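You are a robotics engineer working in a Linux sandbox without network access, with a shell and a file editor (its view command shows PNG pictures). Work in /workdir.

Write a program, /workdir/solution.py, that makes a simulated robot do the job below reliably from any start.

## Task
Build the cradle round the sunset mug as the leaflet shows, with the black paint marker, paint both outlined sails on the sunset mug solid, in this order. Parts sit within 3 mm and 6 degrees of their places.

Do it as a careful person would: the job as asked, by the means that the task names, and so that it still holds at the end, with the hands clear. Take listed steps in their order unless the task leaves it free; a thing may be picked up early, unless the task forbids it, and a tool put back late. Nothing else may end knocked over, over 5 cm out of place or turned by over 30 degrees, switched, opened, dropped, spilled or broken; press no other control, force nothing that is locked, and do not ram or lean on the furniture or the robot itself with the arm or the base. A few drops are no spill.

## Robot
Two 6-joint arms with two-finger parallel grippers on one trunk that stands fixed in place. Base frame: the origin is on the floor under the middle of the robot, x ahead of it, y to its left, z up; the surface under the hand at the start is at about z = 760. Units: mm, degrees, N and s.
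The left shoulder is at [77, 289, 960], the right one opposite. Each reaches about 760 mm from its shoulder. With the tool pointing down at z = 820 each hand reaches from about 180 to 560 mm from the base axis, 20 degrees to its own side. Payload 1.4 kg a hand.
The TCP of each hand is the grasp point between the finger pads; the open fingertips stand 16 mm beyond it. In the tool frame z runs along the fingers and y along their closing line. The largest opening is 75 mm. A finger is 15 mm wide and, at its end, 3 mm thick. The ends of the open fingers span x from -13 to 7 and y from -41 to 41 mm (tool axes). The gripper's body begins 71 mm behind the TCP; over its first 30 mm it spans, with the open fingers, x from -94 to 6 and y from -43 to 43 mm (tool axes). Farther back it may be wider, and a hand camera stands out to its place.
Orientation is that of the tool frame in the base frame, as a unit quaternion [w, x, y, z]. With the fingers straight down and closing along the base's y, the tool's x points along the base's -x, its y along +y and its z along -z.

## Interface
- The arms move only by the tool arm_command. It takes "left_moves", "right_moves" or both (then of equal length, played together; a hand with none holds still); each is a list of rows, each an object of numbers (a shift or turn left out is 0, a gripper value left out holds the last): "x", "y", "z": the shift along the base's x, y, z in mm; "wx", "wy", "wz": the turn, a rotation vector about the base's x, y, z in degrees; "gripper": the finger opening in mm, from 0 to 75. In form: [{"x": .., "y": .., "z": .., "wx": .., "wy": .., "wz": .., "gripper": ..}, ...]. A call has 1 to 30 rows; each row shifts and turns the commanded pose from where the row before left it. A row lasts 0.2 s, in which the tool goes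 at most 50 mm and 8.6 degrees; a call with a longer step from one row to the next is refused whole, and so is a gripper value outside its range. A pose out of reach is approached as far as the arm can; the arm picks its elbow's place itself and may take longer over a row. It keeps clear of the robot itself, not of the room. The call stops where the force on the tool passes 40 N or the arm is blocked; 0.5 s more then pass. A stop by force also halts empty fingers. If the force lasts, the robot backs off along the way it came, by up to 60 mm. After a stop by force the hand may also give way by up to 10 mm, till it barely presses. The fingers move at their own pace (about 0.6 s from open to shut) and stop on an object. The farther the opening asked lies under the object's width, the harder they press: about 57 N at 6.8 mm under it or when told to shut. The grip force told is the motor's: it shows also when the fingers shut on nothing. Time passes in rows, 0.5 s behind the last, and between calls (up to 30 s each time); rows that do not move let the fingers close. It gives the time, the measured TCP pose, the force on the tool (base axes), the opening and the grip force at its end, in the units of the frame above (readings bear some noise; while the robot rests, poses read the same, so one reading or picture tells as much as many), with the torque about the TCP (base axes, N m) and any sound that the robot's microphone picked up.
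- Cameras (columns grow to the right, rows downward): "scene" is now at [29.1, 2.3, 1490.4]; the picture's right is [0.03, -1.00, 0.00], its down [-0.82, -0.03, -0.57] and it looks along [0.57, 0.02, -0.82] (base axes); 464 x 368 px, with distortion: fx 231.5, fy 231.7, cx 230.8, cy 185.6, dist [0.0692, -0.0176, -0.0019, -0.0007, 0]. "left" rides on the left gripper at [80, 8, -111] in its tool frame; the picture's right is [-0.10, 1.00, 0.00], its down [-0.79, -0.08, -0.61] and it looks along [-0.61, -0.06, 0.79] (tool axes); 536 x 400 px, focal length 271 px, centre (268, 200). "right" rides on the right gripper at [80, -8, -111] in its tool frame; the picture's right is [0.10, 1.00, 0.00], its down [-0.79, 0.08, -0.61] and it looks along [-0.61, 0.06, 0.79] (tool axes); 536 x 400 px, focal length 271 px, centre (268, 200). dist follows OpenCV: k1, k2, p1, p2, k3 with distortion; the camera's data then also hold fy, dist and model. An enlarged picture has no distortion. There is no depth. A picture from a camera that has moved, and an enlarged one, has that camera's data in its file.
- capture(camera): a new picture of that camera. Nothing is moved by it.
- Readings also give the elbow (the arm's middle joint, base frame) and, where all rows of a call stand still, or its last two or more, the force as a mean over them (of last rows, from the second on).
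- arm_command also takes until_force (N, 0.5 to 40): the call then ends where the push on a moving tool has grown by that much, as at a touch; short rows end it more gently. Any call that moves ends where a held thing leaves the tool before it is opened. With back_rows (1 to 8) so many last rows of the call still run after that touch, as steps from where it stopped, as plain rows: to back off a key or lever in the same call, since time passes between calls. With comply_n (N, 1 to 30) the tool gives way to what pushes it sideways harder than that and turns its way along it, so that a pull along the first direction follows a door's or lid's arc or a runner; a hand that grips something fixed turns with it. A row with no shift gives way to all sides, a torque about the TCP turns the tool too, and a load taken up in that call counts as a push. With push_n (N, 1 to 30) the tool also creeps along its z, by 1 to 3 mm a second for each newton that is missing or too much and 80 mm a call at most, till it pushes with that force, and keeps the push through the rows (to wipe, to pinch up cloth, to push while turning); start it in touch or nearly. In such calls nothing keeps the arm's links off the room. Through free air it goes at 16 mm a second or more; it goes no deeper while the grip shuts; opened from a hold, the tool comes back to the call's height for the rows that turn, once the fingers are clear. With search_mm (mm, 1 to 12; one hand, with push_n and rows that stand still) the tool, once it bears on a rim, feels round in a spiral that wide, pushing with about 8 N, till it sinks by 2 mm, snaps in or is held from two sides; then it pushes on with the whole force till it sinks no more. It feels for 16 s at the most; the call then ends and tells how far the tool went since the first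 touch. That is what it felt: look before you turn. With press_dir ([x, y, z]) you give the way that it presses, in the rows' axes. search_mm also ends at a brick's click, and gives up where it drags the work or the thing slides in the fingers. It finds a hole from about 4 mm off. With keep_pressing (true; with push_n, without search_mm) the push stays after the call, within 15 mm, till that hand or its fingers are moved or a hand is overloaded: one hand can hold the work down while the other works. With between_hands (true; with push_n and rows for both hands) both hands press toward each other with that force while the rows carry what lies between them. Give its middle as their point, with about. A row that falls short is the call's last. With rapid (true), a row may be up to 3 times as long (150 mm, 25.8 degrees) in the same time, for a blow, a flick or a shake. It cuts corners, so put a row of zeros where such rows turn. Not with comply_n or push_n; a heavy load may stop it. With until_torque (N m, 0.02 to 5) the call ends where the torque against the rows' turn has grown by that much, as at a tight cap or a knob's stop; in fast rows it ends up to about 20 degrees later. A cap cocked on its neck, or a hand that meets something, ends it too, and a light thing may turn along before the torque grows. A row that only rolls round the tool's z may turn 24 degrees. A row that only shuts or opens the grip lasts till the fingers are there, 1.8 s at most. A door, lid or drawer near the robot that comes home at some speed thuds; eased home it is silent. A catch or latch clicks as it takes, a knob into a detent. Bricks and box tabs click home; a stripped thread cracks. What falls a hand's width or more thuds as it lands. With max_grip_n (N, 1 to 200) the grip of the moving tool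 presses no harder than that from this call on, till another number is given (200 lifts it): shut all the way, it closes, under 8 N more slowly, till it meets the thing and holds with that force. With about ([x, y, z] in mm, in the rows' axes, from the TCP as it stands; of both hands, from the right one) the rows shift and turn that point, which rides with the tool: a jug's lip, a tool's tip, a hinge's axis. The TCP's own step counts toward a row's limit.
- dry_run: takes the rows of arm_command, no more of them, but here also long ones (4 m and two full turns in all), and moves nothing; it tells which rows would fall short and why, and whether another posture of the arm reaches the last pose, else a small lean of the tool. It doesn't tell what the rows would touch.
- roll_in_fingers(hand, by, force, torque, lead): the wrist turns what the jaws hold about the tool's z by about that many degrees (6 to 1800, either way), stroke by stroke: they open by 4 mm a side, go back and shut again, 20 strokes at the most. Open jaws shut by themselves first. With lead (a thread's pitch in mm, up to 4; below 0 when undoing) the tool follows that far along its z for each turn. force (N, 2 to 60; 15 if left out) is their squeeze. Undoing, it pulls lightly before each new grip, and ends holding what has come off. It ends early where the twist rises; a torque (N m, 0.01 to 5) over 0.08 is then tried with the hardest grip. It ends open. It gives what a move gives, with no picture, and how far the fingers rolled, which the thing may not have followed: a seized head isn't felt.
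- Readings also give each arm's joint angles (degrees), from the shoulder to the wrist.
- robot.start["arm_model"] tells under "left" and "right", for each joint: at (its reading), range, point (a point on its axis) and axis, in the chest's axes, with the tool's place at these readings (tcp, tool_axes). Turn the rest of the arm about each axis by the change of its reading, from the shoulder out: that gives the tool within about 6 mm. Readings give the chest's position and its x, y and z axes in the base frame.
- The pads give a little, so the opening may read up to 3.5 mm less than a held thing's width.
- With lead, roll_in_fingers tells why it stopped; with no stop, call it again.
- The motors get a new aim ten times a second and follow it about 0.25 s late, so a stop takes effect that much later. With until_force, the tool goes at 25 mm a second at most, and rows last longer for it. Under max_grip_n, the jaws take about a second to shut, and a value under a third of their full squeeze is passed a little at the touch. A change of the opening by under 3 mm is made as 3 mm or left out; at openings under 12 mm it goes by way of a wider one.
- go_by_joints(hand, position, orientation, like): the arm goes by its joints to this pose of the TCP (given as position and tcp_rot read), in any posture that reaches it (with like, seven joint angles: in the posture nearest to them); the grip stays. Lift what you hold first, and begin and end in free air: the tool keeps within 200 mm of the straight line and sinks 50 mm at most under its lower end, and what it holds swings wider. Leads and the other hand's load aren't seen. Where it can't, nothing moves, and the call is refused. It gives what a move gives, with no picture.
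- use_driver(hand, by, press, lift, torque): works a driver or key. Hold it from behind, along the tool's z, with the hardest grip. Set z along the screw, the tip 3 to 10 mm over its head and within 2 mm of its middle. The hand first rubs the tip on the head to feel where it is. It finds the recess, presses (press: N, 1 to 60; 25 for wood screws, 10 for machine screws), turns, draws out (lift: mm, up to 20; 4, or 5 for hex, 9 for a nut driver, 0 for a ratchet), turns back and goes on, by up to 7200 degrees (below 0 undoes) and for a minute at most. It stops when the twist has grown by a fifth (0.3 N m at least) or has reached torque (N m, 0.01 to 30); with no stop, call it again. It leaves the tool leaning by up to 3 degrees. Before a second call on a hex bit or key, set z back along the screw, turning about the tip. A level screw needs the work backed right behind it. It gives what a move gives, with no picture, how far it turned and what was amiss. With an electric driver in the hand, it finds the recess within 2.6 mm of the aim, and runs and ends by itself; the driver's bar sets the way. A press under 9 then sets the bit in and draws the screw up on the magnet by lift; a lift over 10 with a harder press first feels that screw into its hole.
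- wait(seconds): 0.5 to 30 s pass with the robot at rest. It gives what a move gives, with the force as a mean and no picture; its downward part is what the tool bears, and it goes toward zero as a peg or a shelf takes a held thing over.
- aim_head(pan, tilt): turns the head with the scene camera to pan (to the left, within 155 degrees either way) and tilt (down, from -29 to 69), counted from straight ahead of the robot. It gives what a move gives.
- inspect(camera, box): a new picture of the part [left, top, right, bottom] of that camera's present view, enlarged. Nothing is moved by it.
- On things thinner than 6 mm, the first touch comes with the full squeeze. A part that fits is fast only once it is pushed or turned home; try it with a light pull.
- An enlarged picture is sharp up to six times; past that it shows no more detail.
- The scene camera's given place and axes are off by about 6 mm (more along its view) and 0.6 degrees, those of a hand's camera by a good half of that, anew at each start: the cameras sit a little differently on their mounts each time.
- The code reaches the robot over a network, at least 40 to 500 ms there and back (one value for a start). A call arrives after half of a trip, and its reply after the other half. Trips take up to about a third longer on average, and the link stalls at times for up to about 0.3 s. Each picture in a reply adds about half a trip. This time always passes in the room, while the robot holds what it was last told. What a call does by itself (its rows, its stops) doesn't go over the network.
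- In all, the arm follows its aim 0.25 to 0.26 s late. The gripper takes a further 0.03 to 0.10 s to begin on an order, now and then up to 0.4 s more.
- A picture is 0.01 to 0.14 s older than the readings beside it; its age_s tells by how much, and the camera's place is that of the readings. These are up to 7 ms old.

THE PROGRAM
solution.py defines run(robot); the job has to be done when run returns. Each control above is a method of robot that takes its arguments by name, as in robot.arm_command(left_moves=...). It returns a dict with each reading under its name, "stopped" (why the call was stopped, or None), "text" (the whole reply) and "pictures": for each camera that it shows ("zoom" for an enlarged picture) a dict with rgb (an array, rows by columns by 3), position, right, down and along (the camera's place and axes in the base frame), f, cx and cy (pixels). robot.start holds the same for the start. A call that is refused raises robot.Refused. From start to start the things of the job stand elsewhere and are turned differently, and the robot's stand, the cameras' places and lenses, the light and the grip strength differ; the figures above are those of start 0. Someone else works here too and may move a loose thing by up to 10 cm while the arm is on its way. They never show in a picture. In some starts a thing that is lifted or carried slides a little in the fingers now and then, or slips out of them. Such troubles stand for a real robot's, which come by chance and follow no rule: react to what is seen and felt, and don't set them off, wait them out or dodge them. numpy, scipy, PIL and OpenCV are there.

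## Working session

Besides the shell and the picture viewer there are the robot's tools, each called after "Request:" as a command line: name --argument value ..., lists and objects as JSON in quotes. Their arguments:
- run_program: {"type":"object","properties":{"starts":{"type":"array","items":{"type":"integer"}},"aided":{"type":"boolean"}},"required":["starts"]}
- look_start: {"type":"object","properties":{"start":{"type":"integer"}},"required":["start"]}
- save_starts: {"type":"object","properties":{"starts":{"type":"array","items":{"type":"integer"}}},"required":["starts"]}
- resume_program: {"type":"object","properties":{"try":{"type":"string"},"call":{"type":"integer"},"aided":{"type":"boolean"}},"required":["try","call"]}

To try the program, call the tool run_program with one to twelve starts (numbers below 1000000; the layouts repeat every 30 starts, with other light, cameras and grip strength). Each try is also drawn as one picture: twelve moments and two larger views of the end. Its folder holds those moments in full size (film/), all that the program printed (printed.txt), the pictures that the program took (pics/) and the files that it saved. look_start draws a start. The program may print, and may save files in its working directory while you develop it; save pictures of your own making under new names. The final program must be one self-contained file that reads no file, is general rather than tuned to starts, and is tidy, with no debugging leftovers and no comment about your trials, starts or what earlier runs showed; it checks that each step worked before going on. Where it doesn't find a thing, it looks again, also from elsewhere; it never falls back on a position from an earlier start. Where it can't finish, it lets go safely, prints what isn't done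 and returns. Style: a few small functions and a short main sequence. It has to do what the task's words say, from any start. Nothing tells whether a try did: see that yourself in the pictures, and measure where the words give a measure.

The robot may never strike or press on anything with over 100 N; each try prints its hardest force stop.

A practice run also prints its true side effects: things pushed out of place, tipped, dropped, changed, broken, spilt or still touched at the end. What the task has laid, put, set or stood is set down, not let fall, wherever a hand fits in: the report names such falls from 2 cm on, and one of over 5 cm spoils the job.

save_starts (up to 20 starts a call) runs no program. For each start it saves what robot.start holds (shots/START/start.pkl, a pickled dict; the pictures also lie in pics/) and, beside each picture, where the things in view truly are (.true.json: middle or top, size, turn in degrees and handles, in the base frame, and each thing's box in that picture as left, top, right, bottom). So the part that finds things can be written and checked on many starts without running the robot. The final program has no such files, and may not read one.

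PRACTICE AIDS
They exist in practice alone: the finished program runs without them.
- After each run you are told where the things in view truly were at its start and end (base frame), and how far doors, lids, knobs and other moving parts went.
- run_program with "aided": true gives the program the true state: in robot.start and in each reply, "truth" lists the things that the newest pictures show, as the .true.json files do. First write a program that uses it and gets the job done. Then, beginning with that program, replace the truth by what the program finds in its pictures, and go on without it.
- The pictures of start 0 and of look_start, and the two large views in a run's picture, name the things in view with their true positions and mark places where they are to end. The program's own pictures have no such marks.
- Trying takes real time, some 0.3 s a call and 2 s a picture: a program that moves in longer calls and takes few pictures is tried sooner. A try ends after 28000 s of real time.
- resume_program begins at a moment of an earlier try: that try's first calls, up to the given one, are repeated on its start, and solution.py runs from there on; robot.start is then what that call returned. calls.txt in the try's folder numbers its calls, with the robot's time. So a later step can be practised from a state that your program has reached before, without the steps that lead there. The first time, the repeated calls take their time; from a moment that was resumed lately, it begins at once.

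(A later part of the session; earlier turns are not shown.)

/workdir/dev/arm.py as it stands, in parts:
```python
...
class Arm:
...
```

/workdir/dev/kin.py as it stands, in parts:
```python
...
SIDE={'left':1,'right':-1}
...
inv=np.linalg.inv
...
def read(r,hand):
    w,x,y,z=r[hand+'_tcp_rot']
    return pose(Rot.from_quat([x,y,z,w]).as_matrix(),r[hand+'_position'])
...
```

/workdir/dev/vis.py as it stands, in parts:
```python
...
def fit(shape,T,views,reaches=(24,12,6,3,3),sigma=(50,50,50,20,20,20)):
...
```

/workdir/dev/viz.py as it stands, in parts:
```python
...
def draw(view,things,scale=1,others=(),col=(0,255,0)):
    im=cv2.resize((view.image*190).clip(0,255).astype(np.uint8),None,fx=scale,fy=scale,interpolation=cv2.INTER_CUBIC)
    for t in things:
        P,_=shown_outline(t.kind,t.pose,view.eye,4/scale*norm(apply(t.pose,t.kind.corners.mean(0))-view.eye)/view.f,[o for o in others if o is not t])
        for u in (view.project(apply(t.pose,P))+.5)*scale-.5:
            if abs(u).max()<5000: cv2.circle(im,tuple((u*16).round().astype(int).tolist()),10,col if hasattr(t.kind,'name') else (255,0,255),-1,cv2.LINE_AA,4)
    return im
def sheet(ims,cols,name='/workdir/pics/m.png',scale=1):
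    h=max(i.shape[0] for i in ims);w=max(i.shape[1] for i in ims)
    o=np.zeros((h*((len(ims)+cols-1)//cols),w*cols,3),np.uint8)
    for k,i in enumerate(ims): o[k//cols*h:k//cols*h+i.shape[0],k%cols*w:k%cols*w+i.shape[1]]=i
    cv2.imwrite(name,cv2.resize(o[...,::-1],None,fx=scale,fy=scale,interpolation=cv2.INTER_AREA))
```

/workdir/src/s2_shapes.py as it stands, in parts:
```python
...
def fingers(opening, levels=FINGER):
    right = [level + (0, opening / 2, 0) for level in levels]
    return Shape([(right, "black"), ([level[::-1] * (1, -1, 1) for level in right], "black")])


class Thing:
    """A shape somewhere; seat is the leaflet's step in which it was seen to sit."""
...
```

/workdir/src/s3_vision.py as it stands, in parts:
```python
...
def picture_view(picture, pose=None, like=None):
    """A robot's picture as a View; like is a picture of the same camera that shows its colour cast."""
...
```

```bash
cd /workdir && cat src/s5_bench.py src/s6_plan.py
```

```text
# ---------------------------------------------------------------- the table and what is on it

FLAT = (9, 9, .3, .3, .3, 9)


def table_map(views):
    """Joins enlarged pictures into one that looks straight down, with 1 mm pixels on the table."""
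    eye = views[0].eye
    y, x = np.meshgrid(np.arange(600, -600, -1.), np.arange(840, 195, -1.))
    total, weight = np.zeros(x.shape + (3,)) + 1e-3, np.zeros(x.shape + (1,)) + 1e-3
    for view in views:
        uv = view.project(np.dstack([x, y, 0 * x + TABLE]))
        share = np.minimum(uv, np.array(view.image.shape[1::-1]) - 1 - uv).min(2, keepdims=True).clip(0, 30)
        total, weight = total + share * sample(view.image, uv), weight + share
    return View(total / weight, frame(-X, -Z, eye), eye[2] - TABLE, (600 - eye[1], 840 - eye[0]))


class Bench:
    """Where things are, as the head camera sees them."""

    def __init__(self, robot):
        self.robot, self.view, self.clutter, self.decoys = robot, None, [], []
        self.things = [Thing(kind, shift(500, 0, TABLE), lost=True)
                       for kind in (BASE, BOARD, MUG, PEG, PEG, PEG, VEE, VEE, REST, PAD, MARKER)]

    def the(self, kind):
        return next(t for t in self.things if t.kind is kind)

    def but(self, *left_out):
        return [t for t in self.things if not t.lost and t not in left_out]

    def obstacles(self, *left_out):
        return self.but(*left_out) + self.clutter + [Thing(PLATE, np.eye(4))]

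    def survey(self):
        """Pictures the whole table anew and finds everything in it."""
        lens = self.robot.capture(camera="scene")["pictures"]["scene"]
        back = inv(picture_view(lens).pose)
        tiles = [apply(back, rect(325, 400, (x, y, TABLE))) for x in (355, 680) for y in (-400, 0, 400)]
        self.take_stock(table_map([picture_view(enlarge(self.robot, "scene", lens, tile, 20)) for tile in tiles]))

    def take_stock(self, view):
        self.view = view
        for thing in self.but():
            self.recheck(thing)
        for thing in self.things:
            if thing.lost:
                self.search(thing)
        if not self.clutter and len(self.but()) == len(self.things):
            self.find_clutter()

    def put(self, thing, pose):
        """Notes a new pose; what sits in the base goes with it."""
        for rider in self.things if thing.kind is BASE else ():
            if rider.seat:
                rider.pose = pose @ inv(thing.pose) @ rider.pose
        thing.pose, thing.lost = pose, False

    def recheck(self, thing):
        pose, hits = fit(thing.kind, thing.pose, self.view, 5, FLAT, self.but(thing))
        if len(hits) > 25 and hits.mean() < (.3 if thing.seat else .55):
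            thing.lost, thing.seat = True, None
            if thing.kind is BASE:
                self.search(thing)
        elif not thing.seat:
            self.put(thing, pose)

    def rested(self, kind, T, ray):
        """The pose on this ray of the head camera at which the shape just touches what is under it."""
        slabs = [t for t in self.but() if t.kind in (BASE, BOARD) and kind.radius < 70]
        for height in range(24):
            level = TABLE + height - apply(T, kind.corners)[:, 2].min() + T[2, 3]
            T = moved_to(T, self.view.eye + ray * (level - self.view.eye[2]) / ray[2])
            inside = [(apply(inv(s.pose) @ T, kind.points), s.kind.solids[0].corners.max(0)) for s in slabs]
            if not any((abs(p) < top - (3, 3, .4)).all(1).any() for p, top in inside):
                break
        return T

    def unlikely(self, thing, place):
        """Counts against places far from where a thing was, and those where a hand did not find it."""
        return norm(place - spot(thing.pose)) / 1500 + sum(.15 for t, p in self.decoys if t is thing and norm(p - place) < 30)

    def likely_places(self, thing, others):
        """The middles of the patches that have about this thing's paints and size."""
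        view, kind = self.view, thing.kind
        mask = sum(view.paint(p) * (1 - .6 * view.cover(others, p, 3)) for p in kind.paints if p != "white")
        mask = cv2.resize(mask, None, fx=.25, fy=.25, interpolation=cv2.INTER_AREA)
        size = np.median(kind.high - kind.low) / 10 + 1
        blobs = cv2.GaussianBlur(mask, (0, 0), size) - .7 * cv2.GaussianBlur(mask, (0, 0), 2 * size)
        v, u = np.nonzero((blobs == cv2.dilate(blobs, disc(int(size) + 1))) & (blobs > .04))
        places = view.on_level(np.c_[u, v] * 4 + 1.5, TABLE + 20)
        return places[np.argsort([self.unlikely(thing, p) for p in places] - blobs[v, u])[:6]]

    def search(self, thing):
        """Looks for a lost thing in all the ways it can rest."""
        kind, others, best = thing.kind, self.but(thing) + self.clutter, (.4, None)
        turns = np.array([yaw @ rest for rest in kind.rests for yaw in yaws(15 if kind.radius < 50 else 5)])
        for place in self.likely_places(thing, others):
            scores, rays = match_paints(kind, turns, self.view, place, .6 * kind.radius, others)
            for k in best_distinct(turns, scores - .35, 5):
                score = scores[k] - self.unlikely(thing, place)
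                if score + .5 > best[0]:
                    T, hits = fit(kind, self.rested(kind, turns[k], rays[k]), self.view, 3 + kind.radius / 12, FLAT, self.but(thing))
                    best = max(best, (score + .5 * hits.mean(), T), key=lambda b: b[0])
        if best[1] is not None:
            self.put(thing, best[1])

    def find_clutter(self):
        """Everything else on the table, as upright prisms."""
        view = self.view
        shade = cv2.GaussianBlur((view.tones[2] * 100 + 200).clip(0, 200).astype(np.uint8), (0, 0), .8)
        mask = (cv2.Canny(shade, 14, 30, L2gradient=True) > 0) | (view.paint("white") < .5)
        mask = cv2.morphologyEx(mask * (1 - view.cover(self.things, grow=10)), cv2.MORPH_CLOSE, disc(11))
        ground = view.on_level(np.dstack(np.meshgrid(*map(range, mask.shape[::-1]))), TABLE)
        shadows = view.cover(self.things, grow=22)
        for height in (14, 58):
            foot = cv2.morphologyEx(mask & sample(mask, view.project(ground + .8 * height * Z)), cv2.MORPH_OPEN, disc(height // 4 + 1))
            for contour in cv2.findContours(foot, cv2.RETR_EXTERNAL, cv2.CHAIN_APPROX_SIMPLE)[0]:
                rim = cv2.approxPolyDP(cv2.convexHull(contour), 1, True)[:, 0]
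                if len(rim) > 2 and not shadows[tuple(rim.mean(0).astype(int)[::-1])]:
                    rim = view.on_level(rim, TABLE)
                    self.clutter.append(Thing(Shape([([rim, rim + height * Z], "any")]), np.eye(4)))


# ---------------------------------------------------------------- planning

Step = namedtuple("Step", "kind host place depth away")
LEAFLET = [Step(VEE, BASE, shift(31, 7, 34) @ turn("z", 90), 10, (0, 0, 0)),
           Step(VEE, BASE, shift(-29, 7, 34) @ turn("z", 90), 10, (0, 0, 0)),
           Step(PEG, BASE, shift(-31, 64, 44), 10, (0, 10, 0)),
           Step(MUG, BASE, frame(Z, X, (0, 7, 83)), 0, (0, 0, 25)),
           Step(PEG, BASE, shift(56.8, 7, 44), 10, (25, 0, 0)),
           Step(PEG, BASE, shift(-56.8, 7, 44), 10, (-25, 0, 0)),
           Step(REST, BASE, shift(-12, -63, 45) @ turn("z", 90), 10, (0, -15, 0)),
           Step(PAD, REST, shift(0, 0, 34), 10, (0, -15, 0))]
Plan = namedtuple("Plan", "cost arm thing tool width put final")
HOVER, SET_DOWN_COST = 14, 3


def room(poses, points, obstacles, enough=30):
    """For each pose, how far each of its points is from the nearest obstacle."""
    placed = (points @ poses[:, :3, :3].transpose(0, 2, 1) + spot(poses)[:, None]).reshape(-1, 3)
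    free = np.full(len(placed), float(enough))
    low, high = placed.min(0) - enough, placed.max(0) + enough
    for other in obstacles:
        if (other.corners.max(0) > low).all() and (other.corners.min(0) < high).all():
            free = np.minimum(free, other.kind.distance(apply(inv(other.pose), placed), enough))
    return free.reshape(len(poses), -1)


def heights(poses, points):
    return poses[:, 2, :3] @ points.T + poses[:, 2, 3:] - TABLE


def tool_costs(arm, poses, openings, obstacles, thin=1):
    """Strain plus a cost for being cramped; infinite where the hand would hit something."""
    costs, openings = arm.strain(poses).ravel(), np.broadcast_to(openings, poses.shape[:-2]).ravel()
    flat = poses.reshape(-1, 4, 4)
    for opening in np.unique(openings):
        points = hand_points(min(opening, 75))
        play = np.minimum(.03 * norm(points - (0, 0, 16), axis=1), 6)
        index = np.flatnonzero((costs < 4) & (openings == opening))
        for part in np.array_split(index, 1 + len(index) // 1500):
            free = (heights(flat[part], points) - play + np.where(points[:, 2] > 0, 8, 2)).min(1)
            free[heights(flat[part], np.array([(-5.5, 0, 16), (6.5, 0, 16)])).min(1) < -2.5] = -1
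            if (free > 0).any():
                around = (room(flat[part[free > 0]], points[::thin], obstacles, 20) - play[::thin]).min(1)
                free[free > 0] = np.minimum(free[free > 0] + 3, around)
            costs[part] += np.where(free > 0, 2.5 * np.exp(-free.clip(0) / 3), np.inf)
    return np.where(arm.strain(flat) < 4, costs, np.inf).reshape(poses.shape[:-2])


def grip_costs(arm, kind, poses, obstacles, way_out, thin=1):
    """The cost of each grip on a kind at each of these poses, with its way out in reach too."""
    tools = poses[:, None] @ kind.grips
    costs = tool_costs(arm, tools, kind.widths + 12, obstacles, thin) + kind.grip_costs / 2
    return np.where(np.isfinite(arm.strain(shift(way_out) @ tools)), costs, np.inf)


def seat_costs(arm, bench, thing, step):
    """The cost of seating a thing with each grip, and the pose it would then get."""
    places = bench.the(step.host).pose @ step.place @ thing.kind.twins
    way_out = bench.the(BASE).pose[:3, :3] @ step.away + (step.depth + HOVER + 10) * Z
    costs = grip_costs(arm, thing.kind, places, bench.obstacles(thing), way_out)
    return 1.5 * costs.min(0), places[costs.argmin(0)]


def free_spot(arm, bench, thing):
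    """A clear place on the table that this arm reaches well."""
    liked = np.array([330, 330, TABLE] if arm.side == "left" else [340, -430, TABLE])
    spots = np.array([shift(x, y * SIDE[arm.side], TABLE + 5) for x in range(290, 480, 20) for y in range(150, 460, 20)])
    free = room(spots, np.zeros((1, 3)), bench.obstacles(thing), 110 + thing.kind.radius)[:, 0]
    return spot(spots[np.argmax(free - .3 * norm(spot(spots) - liked, axis=1))]) - 5 * Z


def resting_costs(arm, bench, thing):
    """Poses in which a thing can be set down, and for each the cost of each grip and the twin that it takes."""
    kind, place = thing.kind, free_spot(arm, bench, thing)
    rests = [shift(place - apply(rest, kind.corners)[:, 2].min() * Z) @ turn("z", arm.bearing(place)) @ yaw @ rest @ kind.twins
             for rest in kind.rests for yaw in yaws(30)]
    costs = np.array([grip_costs(arm, kind, poses, bench.obstacles(thing), 35 * Z, 4) for poses in rests])
    return np.array(rests), costs.min(1), costs.argmin(1)


def plan_move(arm, bench, thing, final_costs, places, direct=True):
    """The first pick and put of the cheapest way to hold a thing in a grip with a finite final cost."""
    kind = thing.kind
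    picks = grip_costs(arm, kind, thing.pose @ kind.twins, bench.obstacles(thing), 35 * Z)
    onward, final = final_costs, np.full(len(final_costs), direct)
    if np.isfinite(picks).any() and not (direct and (picks + final_costs).min() < SET_DOWN_COST + 1.5):
        rests, holds, twins = resting_costs(arm, bench, thing)
        for _ in range(3):
            by_rest = holds + SET_DOWN_COST + (holds + onward).min(1, keepdims=True)
            onward = np.minimum(final_costs, by_rest.min(0))
        final &= final_costs <= onward
        onward = np.where(final, final_costs, by_rest.min(0))
        rest = by_rest.argmin(0)
        places = np.where(final[:, None, None], places, rests[rest, twins[rest, range(len(rest))]])
    twin, grip = np.unravel_index((picks + onward).argmin(), picks.shape)
    return Plan(picks[twin, grip] + onward[grip], arm, thing, kind.twins[twin] @ kind.grips[grip], kind.widths[grip],
                places[grip] @ inv(kind.twins[twin]), final[grip])


def raised(arm, joints, height):
    """Joint angles that put the tool higher: straight up where the arm can, else by its shoulder."""
    higher = shift(height * Z) @ arm.pose_at(joints)
    if np.isfinite(arm.strain(higher)):
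        return arm.joints(higher)
    return joints - (0, np.degrees(height / norm(spot(higher) - arm.shoulder)), 0, 0, 0, 0)


def spare_room(arm, route, points, obstacles):
    """By how much a route keeps more than a safe distance; near its ends it need not beat them."""
    poses = np.array([arm.pose_at(q) for a, b in zip(route, route[1:]) for q in np.linspace(a, b, arm.steps(a, b, 14))])
    free = np.minimum(room(poses, points, obstacles, 20), heights(poses, points)).min(1)
    wanted = [free[end] - 1 + .12 * norm(spot(poses) - spot(poses[end]), axis=1) - 2 for end in (0, -1)]
    return (free - np.minimum(14, np.minimum(*wanted))).min()


def travel(arm, bench, goal, **gripper):
    """Goes to a pose on the lowest route that is clear of everything."""
    start, end = arm.joints(arm.pose), arm.joints(goal)
    points = hand_points(max(arm.opening, gripper.get("gripper", 0)))
    if arm.held:
        points = np.vstack([points, apply(arm.held.pose, arm.held.kind.points)])
    best = (-6, None)
    for up, down in sorted(product((0, 25, 55, 90, 130, 170), repeat=2), key=lambda lifts: sum(lifts) + max(lifts)):
        route = [start] + [raised(arm, q, lift) for q, lift in ((start, up), (end, down)) if lift] + [end]
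        best = max(best, (spare_room(arm, route, points, bench.obstacles()), route), key=lambda b: b[0])
        if best[0] > 0:
            break
    if best[1] is None:
        raise Setback(f"no clear way for the {arm.side} hand")
    arm.follow(*(Leg(q, 18 if arm.held else 28) for q in best[1][1:]), **gripper)
    arm.learn(end)


def drag_route(arm, bench, tool):
    """Poses through which the base slides to a clear place between the arms, the mug's axis toward this arm."""
    base, obstacles = bench.the(BASE), bench.obstacles(bench.the(BASE))[:-1]
    points = np.vstack([BASE.points, apply(tool, hand_points(10)[::4])])
    ends = np.array([shift(p) @ turn("z", arm.bearing(p)) for p in product(range(260, 351, 10), range(-70, 21, 15), [TABLE])])
    end = ends[np.argmax(room(ends, points, obstacles, 22).min(1) + ends[:, 0, 3] / 8 - abs(ends[:, 1, 3] + 10) / 8)]
    best = (0, None)
    for x, y, share in product(range(280, 480, 40), range(-400, -100, 50), (.3, .7, 1)):
        via = moved_to(nudge(base.pose, share * gap(end, base.pose)), np.array([x, y, TABLE]))
        poses = np.array(between(base.pose, via, 14) + between(via, end, 14))
        if np.isfinite(arm.strain(poses @ tool)).all():
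            free = room(poses, points, obstacles, 45).min(1)
            length = norm(np.diff(spot(poses), axis=0), axis=1).sum()
            best = max(best, (free.min() + free.mean() / 3 - length / 60, [via, end]), key=lambda b: b[0])
    if best[1] is None:
        raise Setback("no clear way for the cradle base")
    return best[1]
```

```bash
cd /workdir && cat src/s7_skills.py src/s9_main.py; cat dev/load.py dev/viz.py dev/t13.py dev/t14.py
```

```text
# ---------------------------------------------------------------- looking with a hand

def park(arm, bench):
    travel(arm, bench, pointing((200, 560 * SIDE[arm.side], 1000), 60 * SIDE[arm.side], 10))


def view_from_above(arm, bench, thing):
    """Takes the open hand to where its camera sees the thing best, and gives that picture."""
    target, size = spot(thing.pose), thing.kind.radius
    poses = np.array([pointing(target, arm.bearing(target), tilt, roll) @ shift(.15 * size, 0, -75 - size)
                      for tilt in (0, 12, 25, 37, 50) for roll in (0, -40, 40, -80, 80)])
    costs = tool_costs(arm, poses, 75, bench.obstacles())
    shown = np.array([len(shown_outline(thing.kind, thing.pose, spot(T @ arm.camera), 3, bench.but(thing))[0]) for T in poses])
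    if not np.isfinite(costs).any():
        raise Setback(f"the {thing.kind.name} is out of the {arm.side} hand's reach")
    travel(arm, bench, poses[np.argmin(costs - 3 * shown / (shown.max() + 1))], gripper=75)
    return arm.look(thing.corners, 30)


def anchor(arm, thing, seen):
    """Corrects the arm's idea of itself so that the thing is seen where it is known to be."""
    if thing.kind is BASE:
        pose = thing.pose @ inv(seen) @ arm.pose
        arm.offset, arm.twist = spot(pose) - spot(arm.reading), moved_to(inv(arm.reading) @ pose, np.zeros(3))
    else:
        arm.offset = arm.offset + spot(thing.pose) - spot(seen)
        thing.pose = moved_to(seen, spot(thing.pose))


def possible_turns(thing):
    if thing.kind in (BASE, MUG):
        return np.array([turn("z", a) @ thing.pose for a in range(-9, 10, 3)])
    leans = [turn(axis, a) for axis in "xy" for a in range(0, 360, 20)] if thing.kind in (REST, PAD) else []
    return np.array([thing.pose] + [yaw @ T for T in thing.kind.rests + leans[1:9] + leans[19:27] for yaw in yaws(15)])


def examine(arm, bench, thing):
    """Finds just how a thing lies, from the hand's picture and the head's together."""
    kind, others, turns = thing.kind, bench.but(thing), possible_turns(thing)
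    near = view_from_above(arm, bench, thing)
    far_scores, far_rays = match_paints(kind, turns, bench.view, spot(thing.pose), 15, others)
    near_scores, near_rays = match_paints(kind, turns, near, spot(thing.pose), 25, others)
    found = []
    for k in best_distinct(turns, (far_scores + near_scores) * (near_scores > .3), 10):
        T = bench.rested(kind, turns[k], far_rays[k])
        seen = moved_to(T, near.eye + near_rays[k] * norm(spot(T) - near.eye))
        tilt = 3 if kind in (BASE, MUG, MARKER) else 10
        seen, hits = fit(kind, seen, near, 3 + kind.radius / 10, (6, 6, 4, tilt, tilt, 10), others + arm.hiders())
        T, far_hits = fit(kind, moved_to(seen, spot(T)), bench.view, 4, (9, 9, .3, .5, .5, 1), others)
        paints = sum(match_paints(kind, [P], view, spot(P), 1, others)[0][0] for P, view in ((seen, near), (T, bench.view)))
        if hits.mean() > .5:
            found.append((paints + .5 * (hits.mean() + far_hits.mean()), T, seen))
    if not found:
        thing.lost = True
        bench.decoys.append((thing, spot(thing.pose)))
        raise Setback(f"the {kind.name} is not where it was")
    _, T, seen = max(found, key=lambda f: f[0])
    if kind is not BASE:
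        ray = unit(spot(T) - bench.view.eye)
        T = bench.rested(kind, T, ray)
        rise = seen[2, 3] - T[2, 3]
        thing.pose = shift(ray * rise / ray[2] * (abs(rise) > 6)) @ T
    anchor(arm, thing, seen)


def refit(arm, bench, thing, doubt, slack=5, axes=np.eye(4)):
    """The pose at which a new picture from the hand shows a thing that is about where it is thought to be."""
    others = bench.but(thing) + arm.hiders()
    if arm.held and arm.held.kind is not thing.kind:
        others.append(Thing(arm.held.kind, arm.pose @ arm.held.pose))
    view = arm.look(thing.corners, slack + 5)
    pose, hits = max((fit(thing.kind, thing.pose, view, s, doubt, others, axes) for s in (slack / 2, slack, 2 * slack)),
                     key=lambda f: f[1].mean())
    if hits.mean() < .45:
        raise Setback(f"the {thing.kind.name} is not seen where it should be")
    return pose


def sight(arm, bench, thing):
    tilt = 1 if thing.kind in (PEG, MARKER, MUG) else 2
    anchor(arm, thing, refit(arm, bench, thing, (3, 3, 2, tilt, tilt, 3)))


def gauge(arm, bench):
    """Measures how the held thing sits between the fingers."""
    kind = arm.held.kind
    doubt = (4, 4, 4, 6, 6, 6) if kind is MUG else (3, .5, 3, 1, 6, 1)
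    arm.held.pose = inv(arm.pose) @ refit(arm, bench, Thing(kind, arm.pose @ arm.held.pose), doubt, 6, arm.pose)


# ---------------------------------------------------------------- picking and placing

def grasp(arm, bench, thing, tool, width):
    """Closes the fingers on a thing; tool is the hand's pose in the thing's frame."""
    opening = min(width + 16, 75)
    back = shift(12 * Z - 16 * (thing.pose @ tool)[:3, 2])
    arm.grip(opening)
    travel(arm, bench, back @ thing.pose @ tool)
    sight(arm, bench, thing)
    goal, trim = thing.pose @ tool, np.zeros(3)
    tips = np.array(list(product((-5.5, 6.5), (-opening / 2 - 2, opening / 2 + 2), [16])))
    sunk = max(0, .5 - heights(goal[None], tips).min())
    goal = shift(goal[:3, 2] * sunk / goal[2, 2]) @ goal
    for _ in range(4):
        arm.follow(*arm.run_up(shift(trim) @ back @ goal, shift(trim) @ goal))
        miss = spot(arm.pose) - spot(goal)
        if norm(miss) < 2.2:
            break
        trim -= .8 * miss.clip(-3, 3)
    if norm(miss) > 5:
        raise Setback(f"the fingers do not get round the {thing.kind.name}")
    if sunk:
        arm.grip(width + 4)
        arm.follow(Leg(arm.joints(shift(-2 * Z) @ arm.pose), 3, -1.5 * Z))
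    arm.grip(0)
    if not width - 4.5 < arm.opening < width + 3:
        raise Setback(f"the fingers missed the {thing.kind.name}")


def pick(plan, bench):
    arm, thing = plan.arm, plan.thing
    grasp(arm, bench, thing, plan.tool, plan.width)
    felt = inv(arm.pose) @ thing.pose @ plan.tool
    arm.held, thing.lost, thing.seat = Thing(thing.kind, shift(spot(felt) * (1, 0, 1)) @ inv(plan.tool)), True, None
    arm.go(shift(32 * Z) @ arm.pose, pace=4)
    gauge(arm, bench)


def let_go(arm, away=np.zeros(3)):
    """Eases off, opens a little and draws back."""
    arm.lean *= 0
    arm.follow(Leg(arm.joints(arm.pose)), laden=False)
    arm.held = None
    arm.grip(min(arm.opening + 12, 75))
    clear = shift(12 * Z - 14 * arm.pose[:3, 2] + .2 * away) @ arm.pose
    arm.go(clear, shift(12 * Z + .8 * away) @ clear, pace=5)


def set_down(arm, bench, thing, place):
    travel(arm, bench, shift(20 * Z) @ place @ inv(arm.held.pose))
    gauge(arm, bench)
    goal = nearest_twin(thing.kind, place, arm.pose @ arm.held.pose) @ inv(arm.held.pose)
    arm.follow(Leg(arm.joints(goal), 3), Leg(arm.joints(shift(-3 * Z) @ goal), 3, -(1 + thing.kind.weight / 2) * Z))
    thing.pose = arm.pose @ arm.held.pose
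    let_go(arm)


def nearest_twin(kind, place, pose):
    """Of the poses that look like place, the one turned least from pose."""
    twins = kind.twins if kind not in (PEG, MARKER) else np.array([T @ yaw for T in kind.twins[[0, -1]] for yaw in yaws(1)])
    return place @ twins[((place @ twins)[:, :3, :3] * pose[:3, :3]).sum((1, 2)).argmax()]


def aim_at_seat(arm, bench, step):
    """Looks at the base and at what takes the part, and gives the part's place."""
    sight(arm, bench, bench.the(BASE))
    host = bench.the(step.host)
    if host.kind is not BASE:
        host.pose = refit(arm, bench, host, (.7, .7, .2, .4, .4, 1), 3)
    return host.pose @ step.place


def insert(arm, bench, step):
    """Lands the held part lightly, sees how far off it is and tries again, till it sinks into its seat."""
    trim, depth = np.zeros(6), step.depth
    place = aim_at_seat(arm, bench, step)
    gauge(arm, bench)
    for attempt in range(16):
        place = nearest_twin(step.kind, place, arm.pose @ arm.held.pose)
        asked, held = shift(ring(.6, 0, 16)[7 * attempt % 16] * (attempt > 3)) @ place, arm.held.pose
        hover, landing = (shift(lift * Z) @ nudge(asked, trim) @ inv(held) for lift in (depth + HOVER - 3, depth - 3))
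        arm.follow(*arm.run_up(hover, landing), Leg(arm.joints(landing), 3, -1.5 * Z))
        trim -= .8 * gap(arm.pose @ held, asked).clip(-4, 4) * (1, 1, 0, 0, 0, 1)
        seen = aim_at_seat(arm, bench, step)
        gauge(arm, bench)
        off = gap(arm.pose @ arm.held.pose, nearest_twin(step.kind, seen, place))
        if off[2] < depth - 3.5 or norm(off[:2]) < 1 and off[2] < 2:
            return arm.follow(Leg(arm.joints(shift(-(off[2] + 1) * Z) @ arm.pose), 2, -3 * Z))
        place = seen
    raise Setback(f"the {step.kind.name} does not go into its seat")


def seat(arm, bench, thing, step, place):
    """Puts the held part into its seat, lets go and checks how it sits."""
    away = bench.the(BASE).pose[:3, :3] @ step.away
    travel(arm, bench, shift(away + (step.depth + HOVER + 4) * Z) @ place @ inv(arm.held.pose))
    insert(arm, bench, step)
    thing.pose, thing.lost = arm.pose @ arm.held.pose, False
    let_go(arm, away * (1, 1, 0))
    place = aim_at_seat(arm, bench, step)
    thing.pose = place = nearest_twin(thing.kind, place, thing.pose)
    thing.pose = refit(arm, bench, thing, (2, 2, 2, 3, 3, 3))
    off = gap(thing.pose, nearest_twin(thing.kind, place, thing.pose))
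    if norm(off[:3]) > 2.6 or norm(off[3:]) > 5:
        raise Setback(f"the {thing.kind.name} does not sit right")
    thing.seat = step


def take(bench, plans, replan):
    """Picks up a thing by the cheapest of these plans, made anew after a close look; gives that plan."""
    plan = min(plans, key=lambda p: (p.cost, norm(spot(p.thing.pose) - p.arm.shoulder)))
    examine(plan.arm, bench, plan.thing)
    plan = replan(plan.arm, plan.thing)
    if not np.isfinite(plan.cost):
        raise Setback(f"no way to take hold of the {plan.thing.kind.name}")
    pick(plan, bench)
    if not plan.final:
        set_down(plan.arm, bench, plan.thing, plan.put)
    return plan


def in_sight(bench, kind):
    things = [t for t in bench.but() if t.kind is kind and not t.seat]
    if not things or bench.the(BASE).lost:
        raise Setback(f"no {(BASE if things else kind).name} in sight")
    return things


def add_part(arms, bench):
    """Makes one move toward the leaflet's next step; tells whether the cradle was complete."""
    step = next((s for s in LEAFLET if not any(t.seat is s for t in bench.things)), None)
    if step is None:
        return True

    def plan_for(arm, thing):
        return plan_move(arm, bench, thing, *seat_costs(arm, bench, thing, step))

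    plan = take(bench, [plan_for(arm, t) for arm in arms for t in in_sight(bench, step.kind)], plan_for)
    if plan.final:
        seat(plan.arm, bench, plan.thing, step, plan.put)


def fetch_base(arms, bench):
    """Slides the base to where both hands reach all its seats; tells whether it was there."""
    arm, base = arms[1], in_sight(bench, BASE)[0]
    x, y, _ = spot(base.pose)
    if x < 375 and -90 < y < 45 and abs(gap(base.pose, turn("z", arm.bearing(spot(base.pose))))[5]) < 10:
        return True
    examine(arm, bench, base)
    tool = BASE.grips[grip_costs(arm, BASE, base.pose[None], bench.obstacles(base), 45 * Z)[0].argmin()]
    route = drag_route(arm, bench, tool)
    grasp(arm, bench, base, tool, BASE.widths[0])
    tool, force = inv(base.pose) @ arm.pose, 2.
    for goal in route:
        for _ in range(5):
            way = unit((spot(goal @ tool) - spot(arm.pose)) * (1, 1, 0))
            arm.follow(*(Leg(arm.joints(T @ tool), 12, force * way + Z) for T in between(base.pose, goal, int(norm(gap(goal, base.pose)) / 110) + 1)))
            base.pose = arm.pose @ inv(tool)
            short = (spot(goal @ tool) - spot(arm.pose)) @ way
            force = np.clip(force + .15 * short, 0, 10)
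            if short < 6:
                break
    let_go(arm)
    base.pose = shift(*spot(base.pose)[:2], TABLE) @ turn("z", gap(base.pose, np.eye(4))[5])


def take_marker(arm, bench, direct):
    """Moves toward holding the marker nib first, in view of the hand's camera; tells whether it is so held."""
    nib = inv(MARKER.grips)[:, :3, 2]
    costs = np.where((nib[:, 0] > 0) & (nib[:, 2] > .4), 20 * abs(nib[:, 2] - .5), np.inf)

    def plan_for(arm, thing):
        return plan_move(arm, bench, thing, costs, MARKER.grips, direct)

    return take(bench, [plan_for(arm, in_sight(bench, MARKER)[0])], plan_for).final


# ---------------------------------------------------------------- the job

def clear_hands(arms, bench):
    """Sets down whatever a hand still holds and takes both out of the head camera's view."""
    for arm in arms:
        if arm.held:
            thing = next(t for t in bench.things if t.kind is arm.held.kind and t.lost)
            thing.pose = arm.pose @ arm.held.pose
            if arm.opening < 3:
                arm.held = None
            else:
                arm.follow(Leg(raised(arm, arm.joints(arm.pose), 25), 6))
                put_aside(arm, bench, thing)
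        if abs(spot(arm.pose)[1]) < 520 or spot(arm.pose)[2] < 960:
            park(arm, bench)


def persist(arms, bench, work, tries):
    """Looks at the table and works on, till work tells that it is done."""
    trouble = "it took too many moves"
    for _ in range(tries):
        try:
            clear_hands(arms, bench)
            bench.survey()
            if work(arms, bench):
                return
        except Setback as setback:
            trouble = setback
            print("Trying again:", setback)
    raise Setback(trouble)


def ready_marker(arms, bench):
    """Lays the marker out of the base's way, turned so that it can be taken nib first later."""
    examine(arms[1], bench, in_sight(bench, BASE)[0])
    return not take_marker(arms[1], bench, False)


def square_up(arms, bench):
    examine(arms[0], bench, in_sight(bench, BASE)[0])
    return True


def run(robot):
    arms, bench = [Arm(robot, side) for side in SIDE], Bench(robot)
    robot.aim_head(pan=0, tilt=60)
    for work, tries in ((ready_marker, 4), (fetch_base, 5), (square_up, 2), (add_part, 20)):
        persist(arms, bench, work, tries)
import glob as _g
for _f in sorted(_g.glob('/workdir/src/s*.py'))+['/workdir/dev/viz.py']: exec(compile(open(_f).read(),_f,'exec'))
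def loadpic(f):
    import json
    f=f.replace('.png','');p=json.load(open(f+'.json'));p['rgb']=cv2.imread(f+'.png')[...,::-1].copy();return p
import pickle,time
np.set_printoptions(precision=2,suppress=True,linewidth=200)
def draw(view,things,scale=1,others=(),col=(0,255,0)):
    im=cv2.resize((view.image*190).clip(0,255).astype(np.uint8),None,fx=scale,fy=scale,interpolation=cv2.INTER_CUBIC)
    for t in things:
        P,_=shown_outline(t.kind,t.pose,view.eye,4/scale*norm(apply(t.pose,t.kind.corners.mean(0))-view.eye)/view.f,[o for o in others if o is not t])
        for u in (view.project(apply(t.pose,P))+.5)*scale-.5:
            if abs(u).max()<5000: cv2.circle(im,tuple((u*16).round().astype(int).tolist()),10,col if hasattr(t.kind,'name') else (255,0,255),-1,cv2.LINE_AA,4)
    return im
def sheet(ims,cols,name='/workdir/pics/m.png',scale=1):
    h=max(i.shape[0] for i in ims);w=max(i.shape[1] for i in ims)
    o=np.zeros((h*((len(ims)+cols-1)//cols),w*cols,3),np.uint8)
    for k,i in enumerate(ims): o[k//cols*h:k//cols*h+i.shape[0],k%cols*w:k%cols*w+i.shape[1]]=i
    cv2.imwrite(name,cv2.resize(o[...,::-1],None,fx=scale,fy=scale,interpolation=cv2.INTER_AREA))
exec(open('load.py').read())
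import sys
ims=[];out={}
for s in map(int,sys.argv[1:]):
    L=pickle.load(open(f'../runs/018_start{s}/log.pkl','rb'));t0=time.time()
    b=Bench(None);v=table_map([picture_view(p) for c,p,r in L[1:7]]);t1=time.time()
    b.take_stock(v)
    print(s,round(time.time()-t1,1),len(b.clutter),np.array([fit(t.kind,t.pose,v,5,FLAT,b.but(t))[1].mean() for t in b.things]))
    pickle.dump(([t.pose for t in b.things],[t.kind.solids[0].corners for t in b.clutter]),open(f'/tmp/bench{s}.pkl','wb'))
    ims.append(draw(b.view,b.things+b.clutter)[60:540,100:1100])
sheet(ims,3,scale=.6)
exec(open('load.py').read())
ims=[]
for s in (1,2,4,6,9,23):
    L=pickle.load(open(f'../runs/018_start{s}/log.pkl','rb'))
    v=table_map([picture_view(p) for c,p,r in L[1:7]])
    g=cv2.GaussianBlur((v.tones[2]*100+200).clip(0,200).astype(np.uint8),(0,0),.8)
    e=cv2.Canny(g,10,22,L2gradient=True)
    im=draw(v,[]);im[e>0]=(0,255,0);ims.append(im)
sheet(ims,2,scale=.65)
```

View /workdir/start0/pics/000_scene.png

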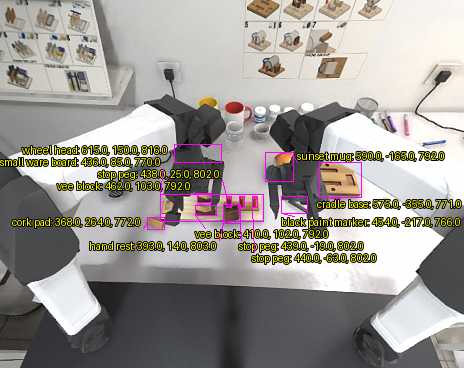

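```bash
cd /workdir/dev && python3 t13.py 0 5 && ls ../pics ../runs/018_start0 ../runs/015_start0 | head -80; cat ../solution.py | tail -60
```

```text
0 7.1 18 [0.9  0.74 0.88 0.97 1.   0.76 0.98 0.94 0.94 0.93 0.96]
5 8.1 24 [0.81 0.61 0.83 1.   1.   0.64 0.95 0.98 0.91 0.9  0.94]
../pics:
leaf.png
m.png
tips0

../runs/015_start0:
calls.txt
film
film.png
log.pkl
pics
printed.txt
solution.py

../runs/018_start0:
calls.txt
film
film.png
log.pkl
pics
printed.txt
solution.py
def nudge(T,x): return pose(twist(x)[:3,:3]@T[:3,:3],T[:3,3]+x[:3])
class Arm:
    def __init__(s,robot,name):
        s.robot,s.name=robot,name;s.take(robot.start);s.aim=s.read.copy()
        s.lean=np.zeros(6);s.x=np.r_[np.zeros(6),.25,.7,.6,.45,.5,.5]
        s.P=np.diag(np.square([4,4,4,.4,.4,.4,.2,.3,.3,.3,.3,.3]))
    def take(s,r):
        s.r=r;s.read=read(r,s.name);s.q=ik6(s.name,s.read);s.width=r[s.name+'_gripper_width']
    def follow(s,goals,mm=40,deg=7,grip=None,push=(0,0,0,0,0,0),free=True):
        h=s.name;q=q0=s.q;out=[]
        for g in goals:
            J=jac(h,q7((q+g)/2));d=J@(g-q)
            n=int(max(np.linalg.norm(d[:3])/mm,np.linalg.norm(d[3:])/deg))+1
            for p in np.linspace(q,g,n+1)[1:]:
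                s.lean=np.clip(s.lean+(p-q)/.1,-1,1);q=p
                J=jac(h,q7(q));f=np.array(push,float)
                give=(np.degrees(J[:3].T@f[:3])+J[3:].T@f[3:])/STIFF
                A=nudge(fk(h,q7(q+s.lean*s.x[6:]+give)),s.x[:6])
                out+=rows(s.aim,A,49,8.5,**({} if grip is None else {'gripper':grip}));s.aim=A
        for i in range(0,len(out),30): s.take(s.robot.arm_command(**{h+'_moves':out[i:i+30]}))
        if free:
            H=np.c_[inv(J),np.diag(s.lean)];moved=abs(s.q-q0)>.25 if len(goals)==1 else abs(g-goals[-2])>.4
            s.P+=np.diag(np.square([.7,.7,.7,.07,.07,.07]+[.04]*6))
            K=s.P@H.T@inv(H@s.P@H.T+np.diag(np.where(moved,.1,.6)**2))
            s.x+=K@(q-s.q);s.P-=K@H@s.P
class Z(Y):
    def __init__(s,robot):
        Y.__init__(s,robot);s.a={h:Arm(robot,h) for h in SIDE}
    def go(s,h,T,gripper=None): s.a[h].follow([ik6(h,T)],grip=gripper);s.r=s.a[h].r
    def to(s,h,T,n=1,**kw):
        a=s.a[h];E=[]
        for i in range(n):
            a.follow([ik6(h,T@inv(s.D[h]))],**kw);s.r=a.r;E.append(diff(s.true(h),T).round(1))
        print('to',T[:3,3].round(),*[e[:3] for e in E],E[-1][3:],s.r['stopped'] or '',a.width)
up=lambda d:pose(p=(0,0,d))
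up=lambda d:pose(p=(0,0,d))
def run(robot):
    x=Z(robot);h='right';a=x.a[h]
    x.go('left',tool((200,560,1000),60,10))
    x.go(h,tool((300,-350,880),0,0));x.tips(h);x.off[h]-=(-2.3,0,4)
    x.look(h,(575,-355,780),260,15,25)
    x.cal(h,mkbase(),pose(p=(575,-355,760)))
    def sync(T):
        T=T@inv(x.D[h]);a.take(robot.go_by_joints(hand=h,position=T[:3,3].tolist(),orientation=np.roll(Rot.from_matrix(T[:3,:3]).as_quat(),1).tolist()));a.aim=T;x.r=a.r;a.x[:6]=0
        print('sync',diff(a.read,T),a.r['clock'])
    def pick(G,w):
        x.to(h,up(70)@G,grip=w);x.to(h,up(30)@G,2);x.to(h,G,1,mm=10);x.grip(h,0);a.take(x.r);G=x.true(h)
        x.cap(h);x.to(h,up(30)@G,mm=8,free=False);x.to(h,up(70)@G);x.cap(h);return G
    def insert(P,name,offs):
        for d in offs:
            Q=pose(p=d)@P
            x.to(h,up(10)@Q);x.to(h,up(3)@Q,2,mm=5);x.truth(name)
            x.r=robot.arm_command(right_moves=[{'x':0}]*3,push_n=8,search_mm=5,press_dir=[0,0,-1]);a.take(x.r)
            print('SEARCH',d,diff(x.true(h),P),x.r['clock'],x.r['stopped'],x.r['text'][:200].split('\n')[0],x.r['text'][-200:].split('\n')[-1]);x.cap(h)
            x.r=robot.arm_command(right_moves=[{'z':6}]*5);a.take(x.r);print('after',diff(x.true(h),P))
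            sync(up(20)@P)
    G=pick(tool((440,-63,834),32),34)
    x.to(h,tool((470,-330,890),-6))
    insert(tool((518.2,-348,G[2,3]+12),-6),'none',[(0,0,0),(3,0,0),(0,3,0),(-3,-2,0)])
    x.save()
```

View /workdir/pics/m.png

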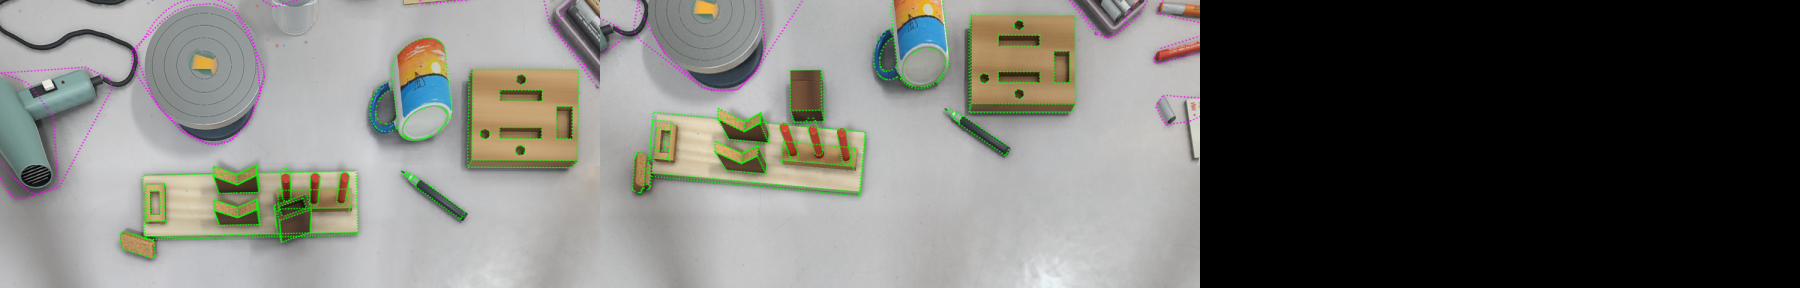

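View /workdir/pics/leaf.png

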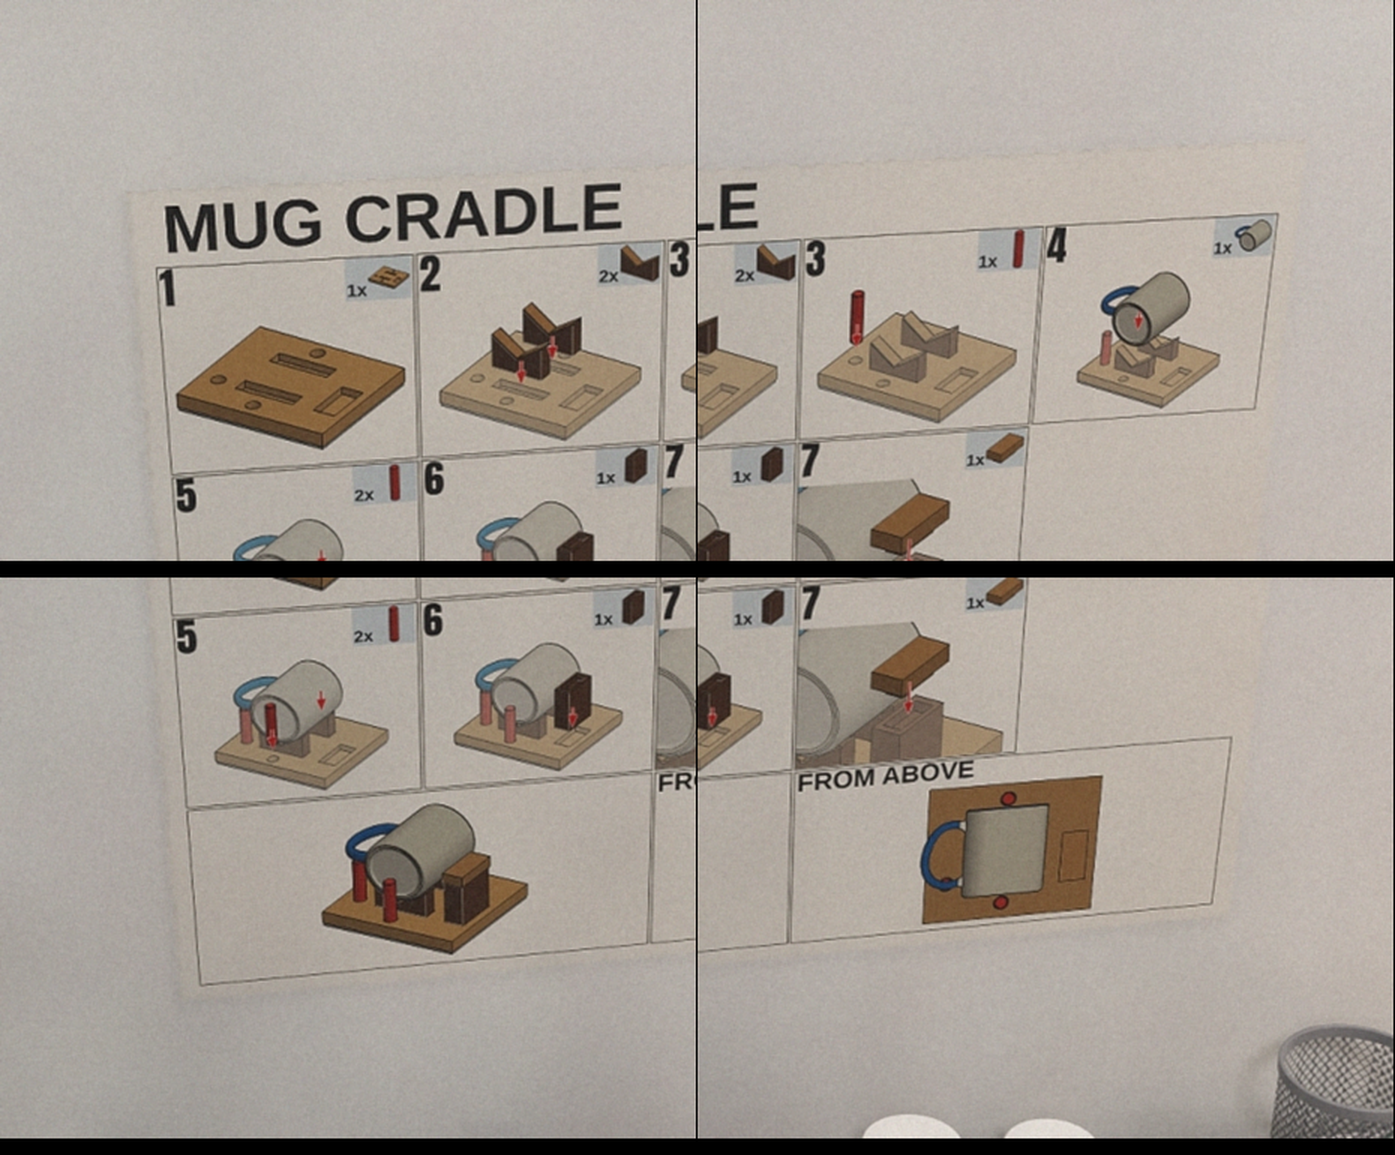

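```bash
cd /workdir/dev && ls ../pics/tips0 | head -30; cat > t15.py <<'E'
exec(open('load.py').read())
class R: pass
ims=[];out={'left':[],'right':[]}
for s in range(30):
    r=R();r.start=pickle.load(open(f'../shots/{s}/start.pkl','rb'))
    for side in SIDE:
        a=Arm(r,side)
        cam0=inv(a.reading)@picture_view(a.lens).pose
        v=picture_view(a.lens,a.camera)
        T,h=fit(fingers(a.opening,FINGER[2:]),np.eye(4),v,2,(3,3,3,.1,.1,.1))
        out[side].append(np.r_[gap(a.camera,cam0)[:3],h.mean()])
        if s<2: ims.append(draw(v,[Thing(fingers(a.opening),np.eye(4))],3)[500:,150:1450])
for k,o in out.items():
    o=np.array(o);print(k,o.mean(0),o.std(0));print(o[:8])
sheet(ims,2,scale=.7)
E
python3 t15.py
```

```text
000_left.json
000_left.png
000_right.json
000_right.png
000_scene.json
000_scene.png
002_right.json
002_right.png
004_right.json
004_right.png
005_zoom.json
005_zoom.png
006_zoom.json
006_zoom.png
009_right.json
009_right.png
010_zoom.json
010_zoom.png
011_zoom.json
011_zoom.png
013_right.json
013_right.png
014_zoom.json
014_zoom.png
015_zoom.json
015_zoom.png
018_right.json
018_right.png
019_zoom.json
019_zoom.png
left [-1.29 -0.2   2.84  0.42] [2.75 2.09 2.33 0.03]
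[[ 4.42  1.59  0.01  0.45]
 [-0.62 -2.34  1.74  0.38]
 [ 1.98 -0.06  0.66  0.48]
 [ 1.28  0.57  1.8   0.46]
 [-0.35  4.43  3.21  0.4 ]
 [-3.   -2.84  2.23  0.48]
 [-3.02  1.9   2.84  0.42]
 [ 0.69 -0.34  2.17  0.43]]
right [-0.85  0.36  3.04  0.39] [2.75 1.72 2.03 0.03]
[[-2.19  0.7   3.63  0.4 ]
 [-0.7   0.01  1.63  0.32]
 [ 2.32 -2.4   0.9   0.39]
 [-3.76 -0.67  5.61  0.39]
 [ 0.29  0.23  0.65  0.38]
 [-0.74 -1.63  4.49  0.41]
 [ 3.74  0.86 -1.85  0.36]
 [ 3.26 -1.23  5.67  0.4 ]]
```

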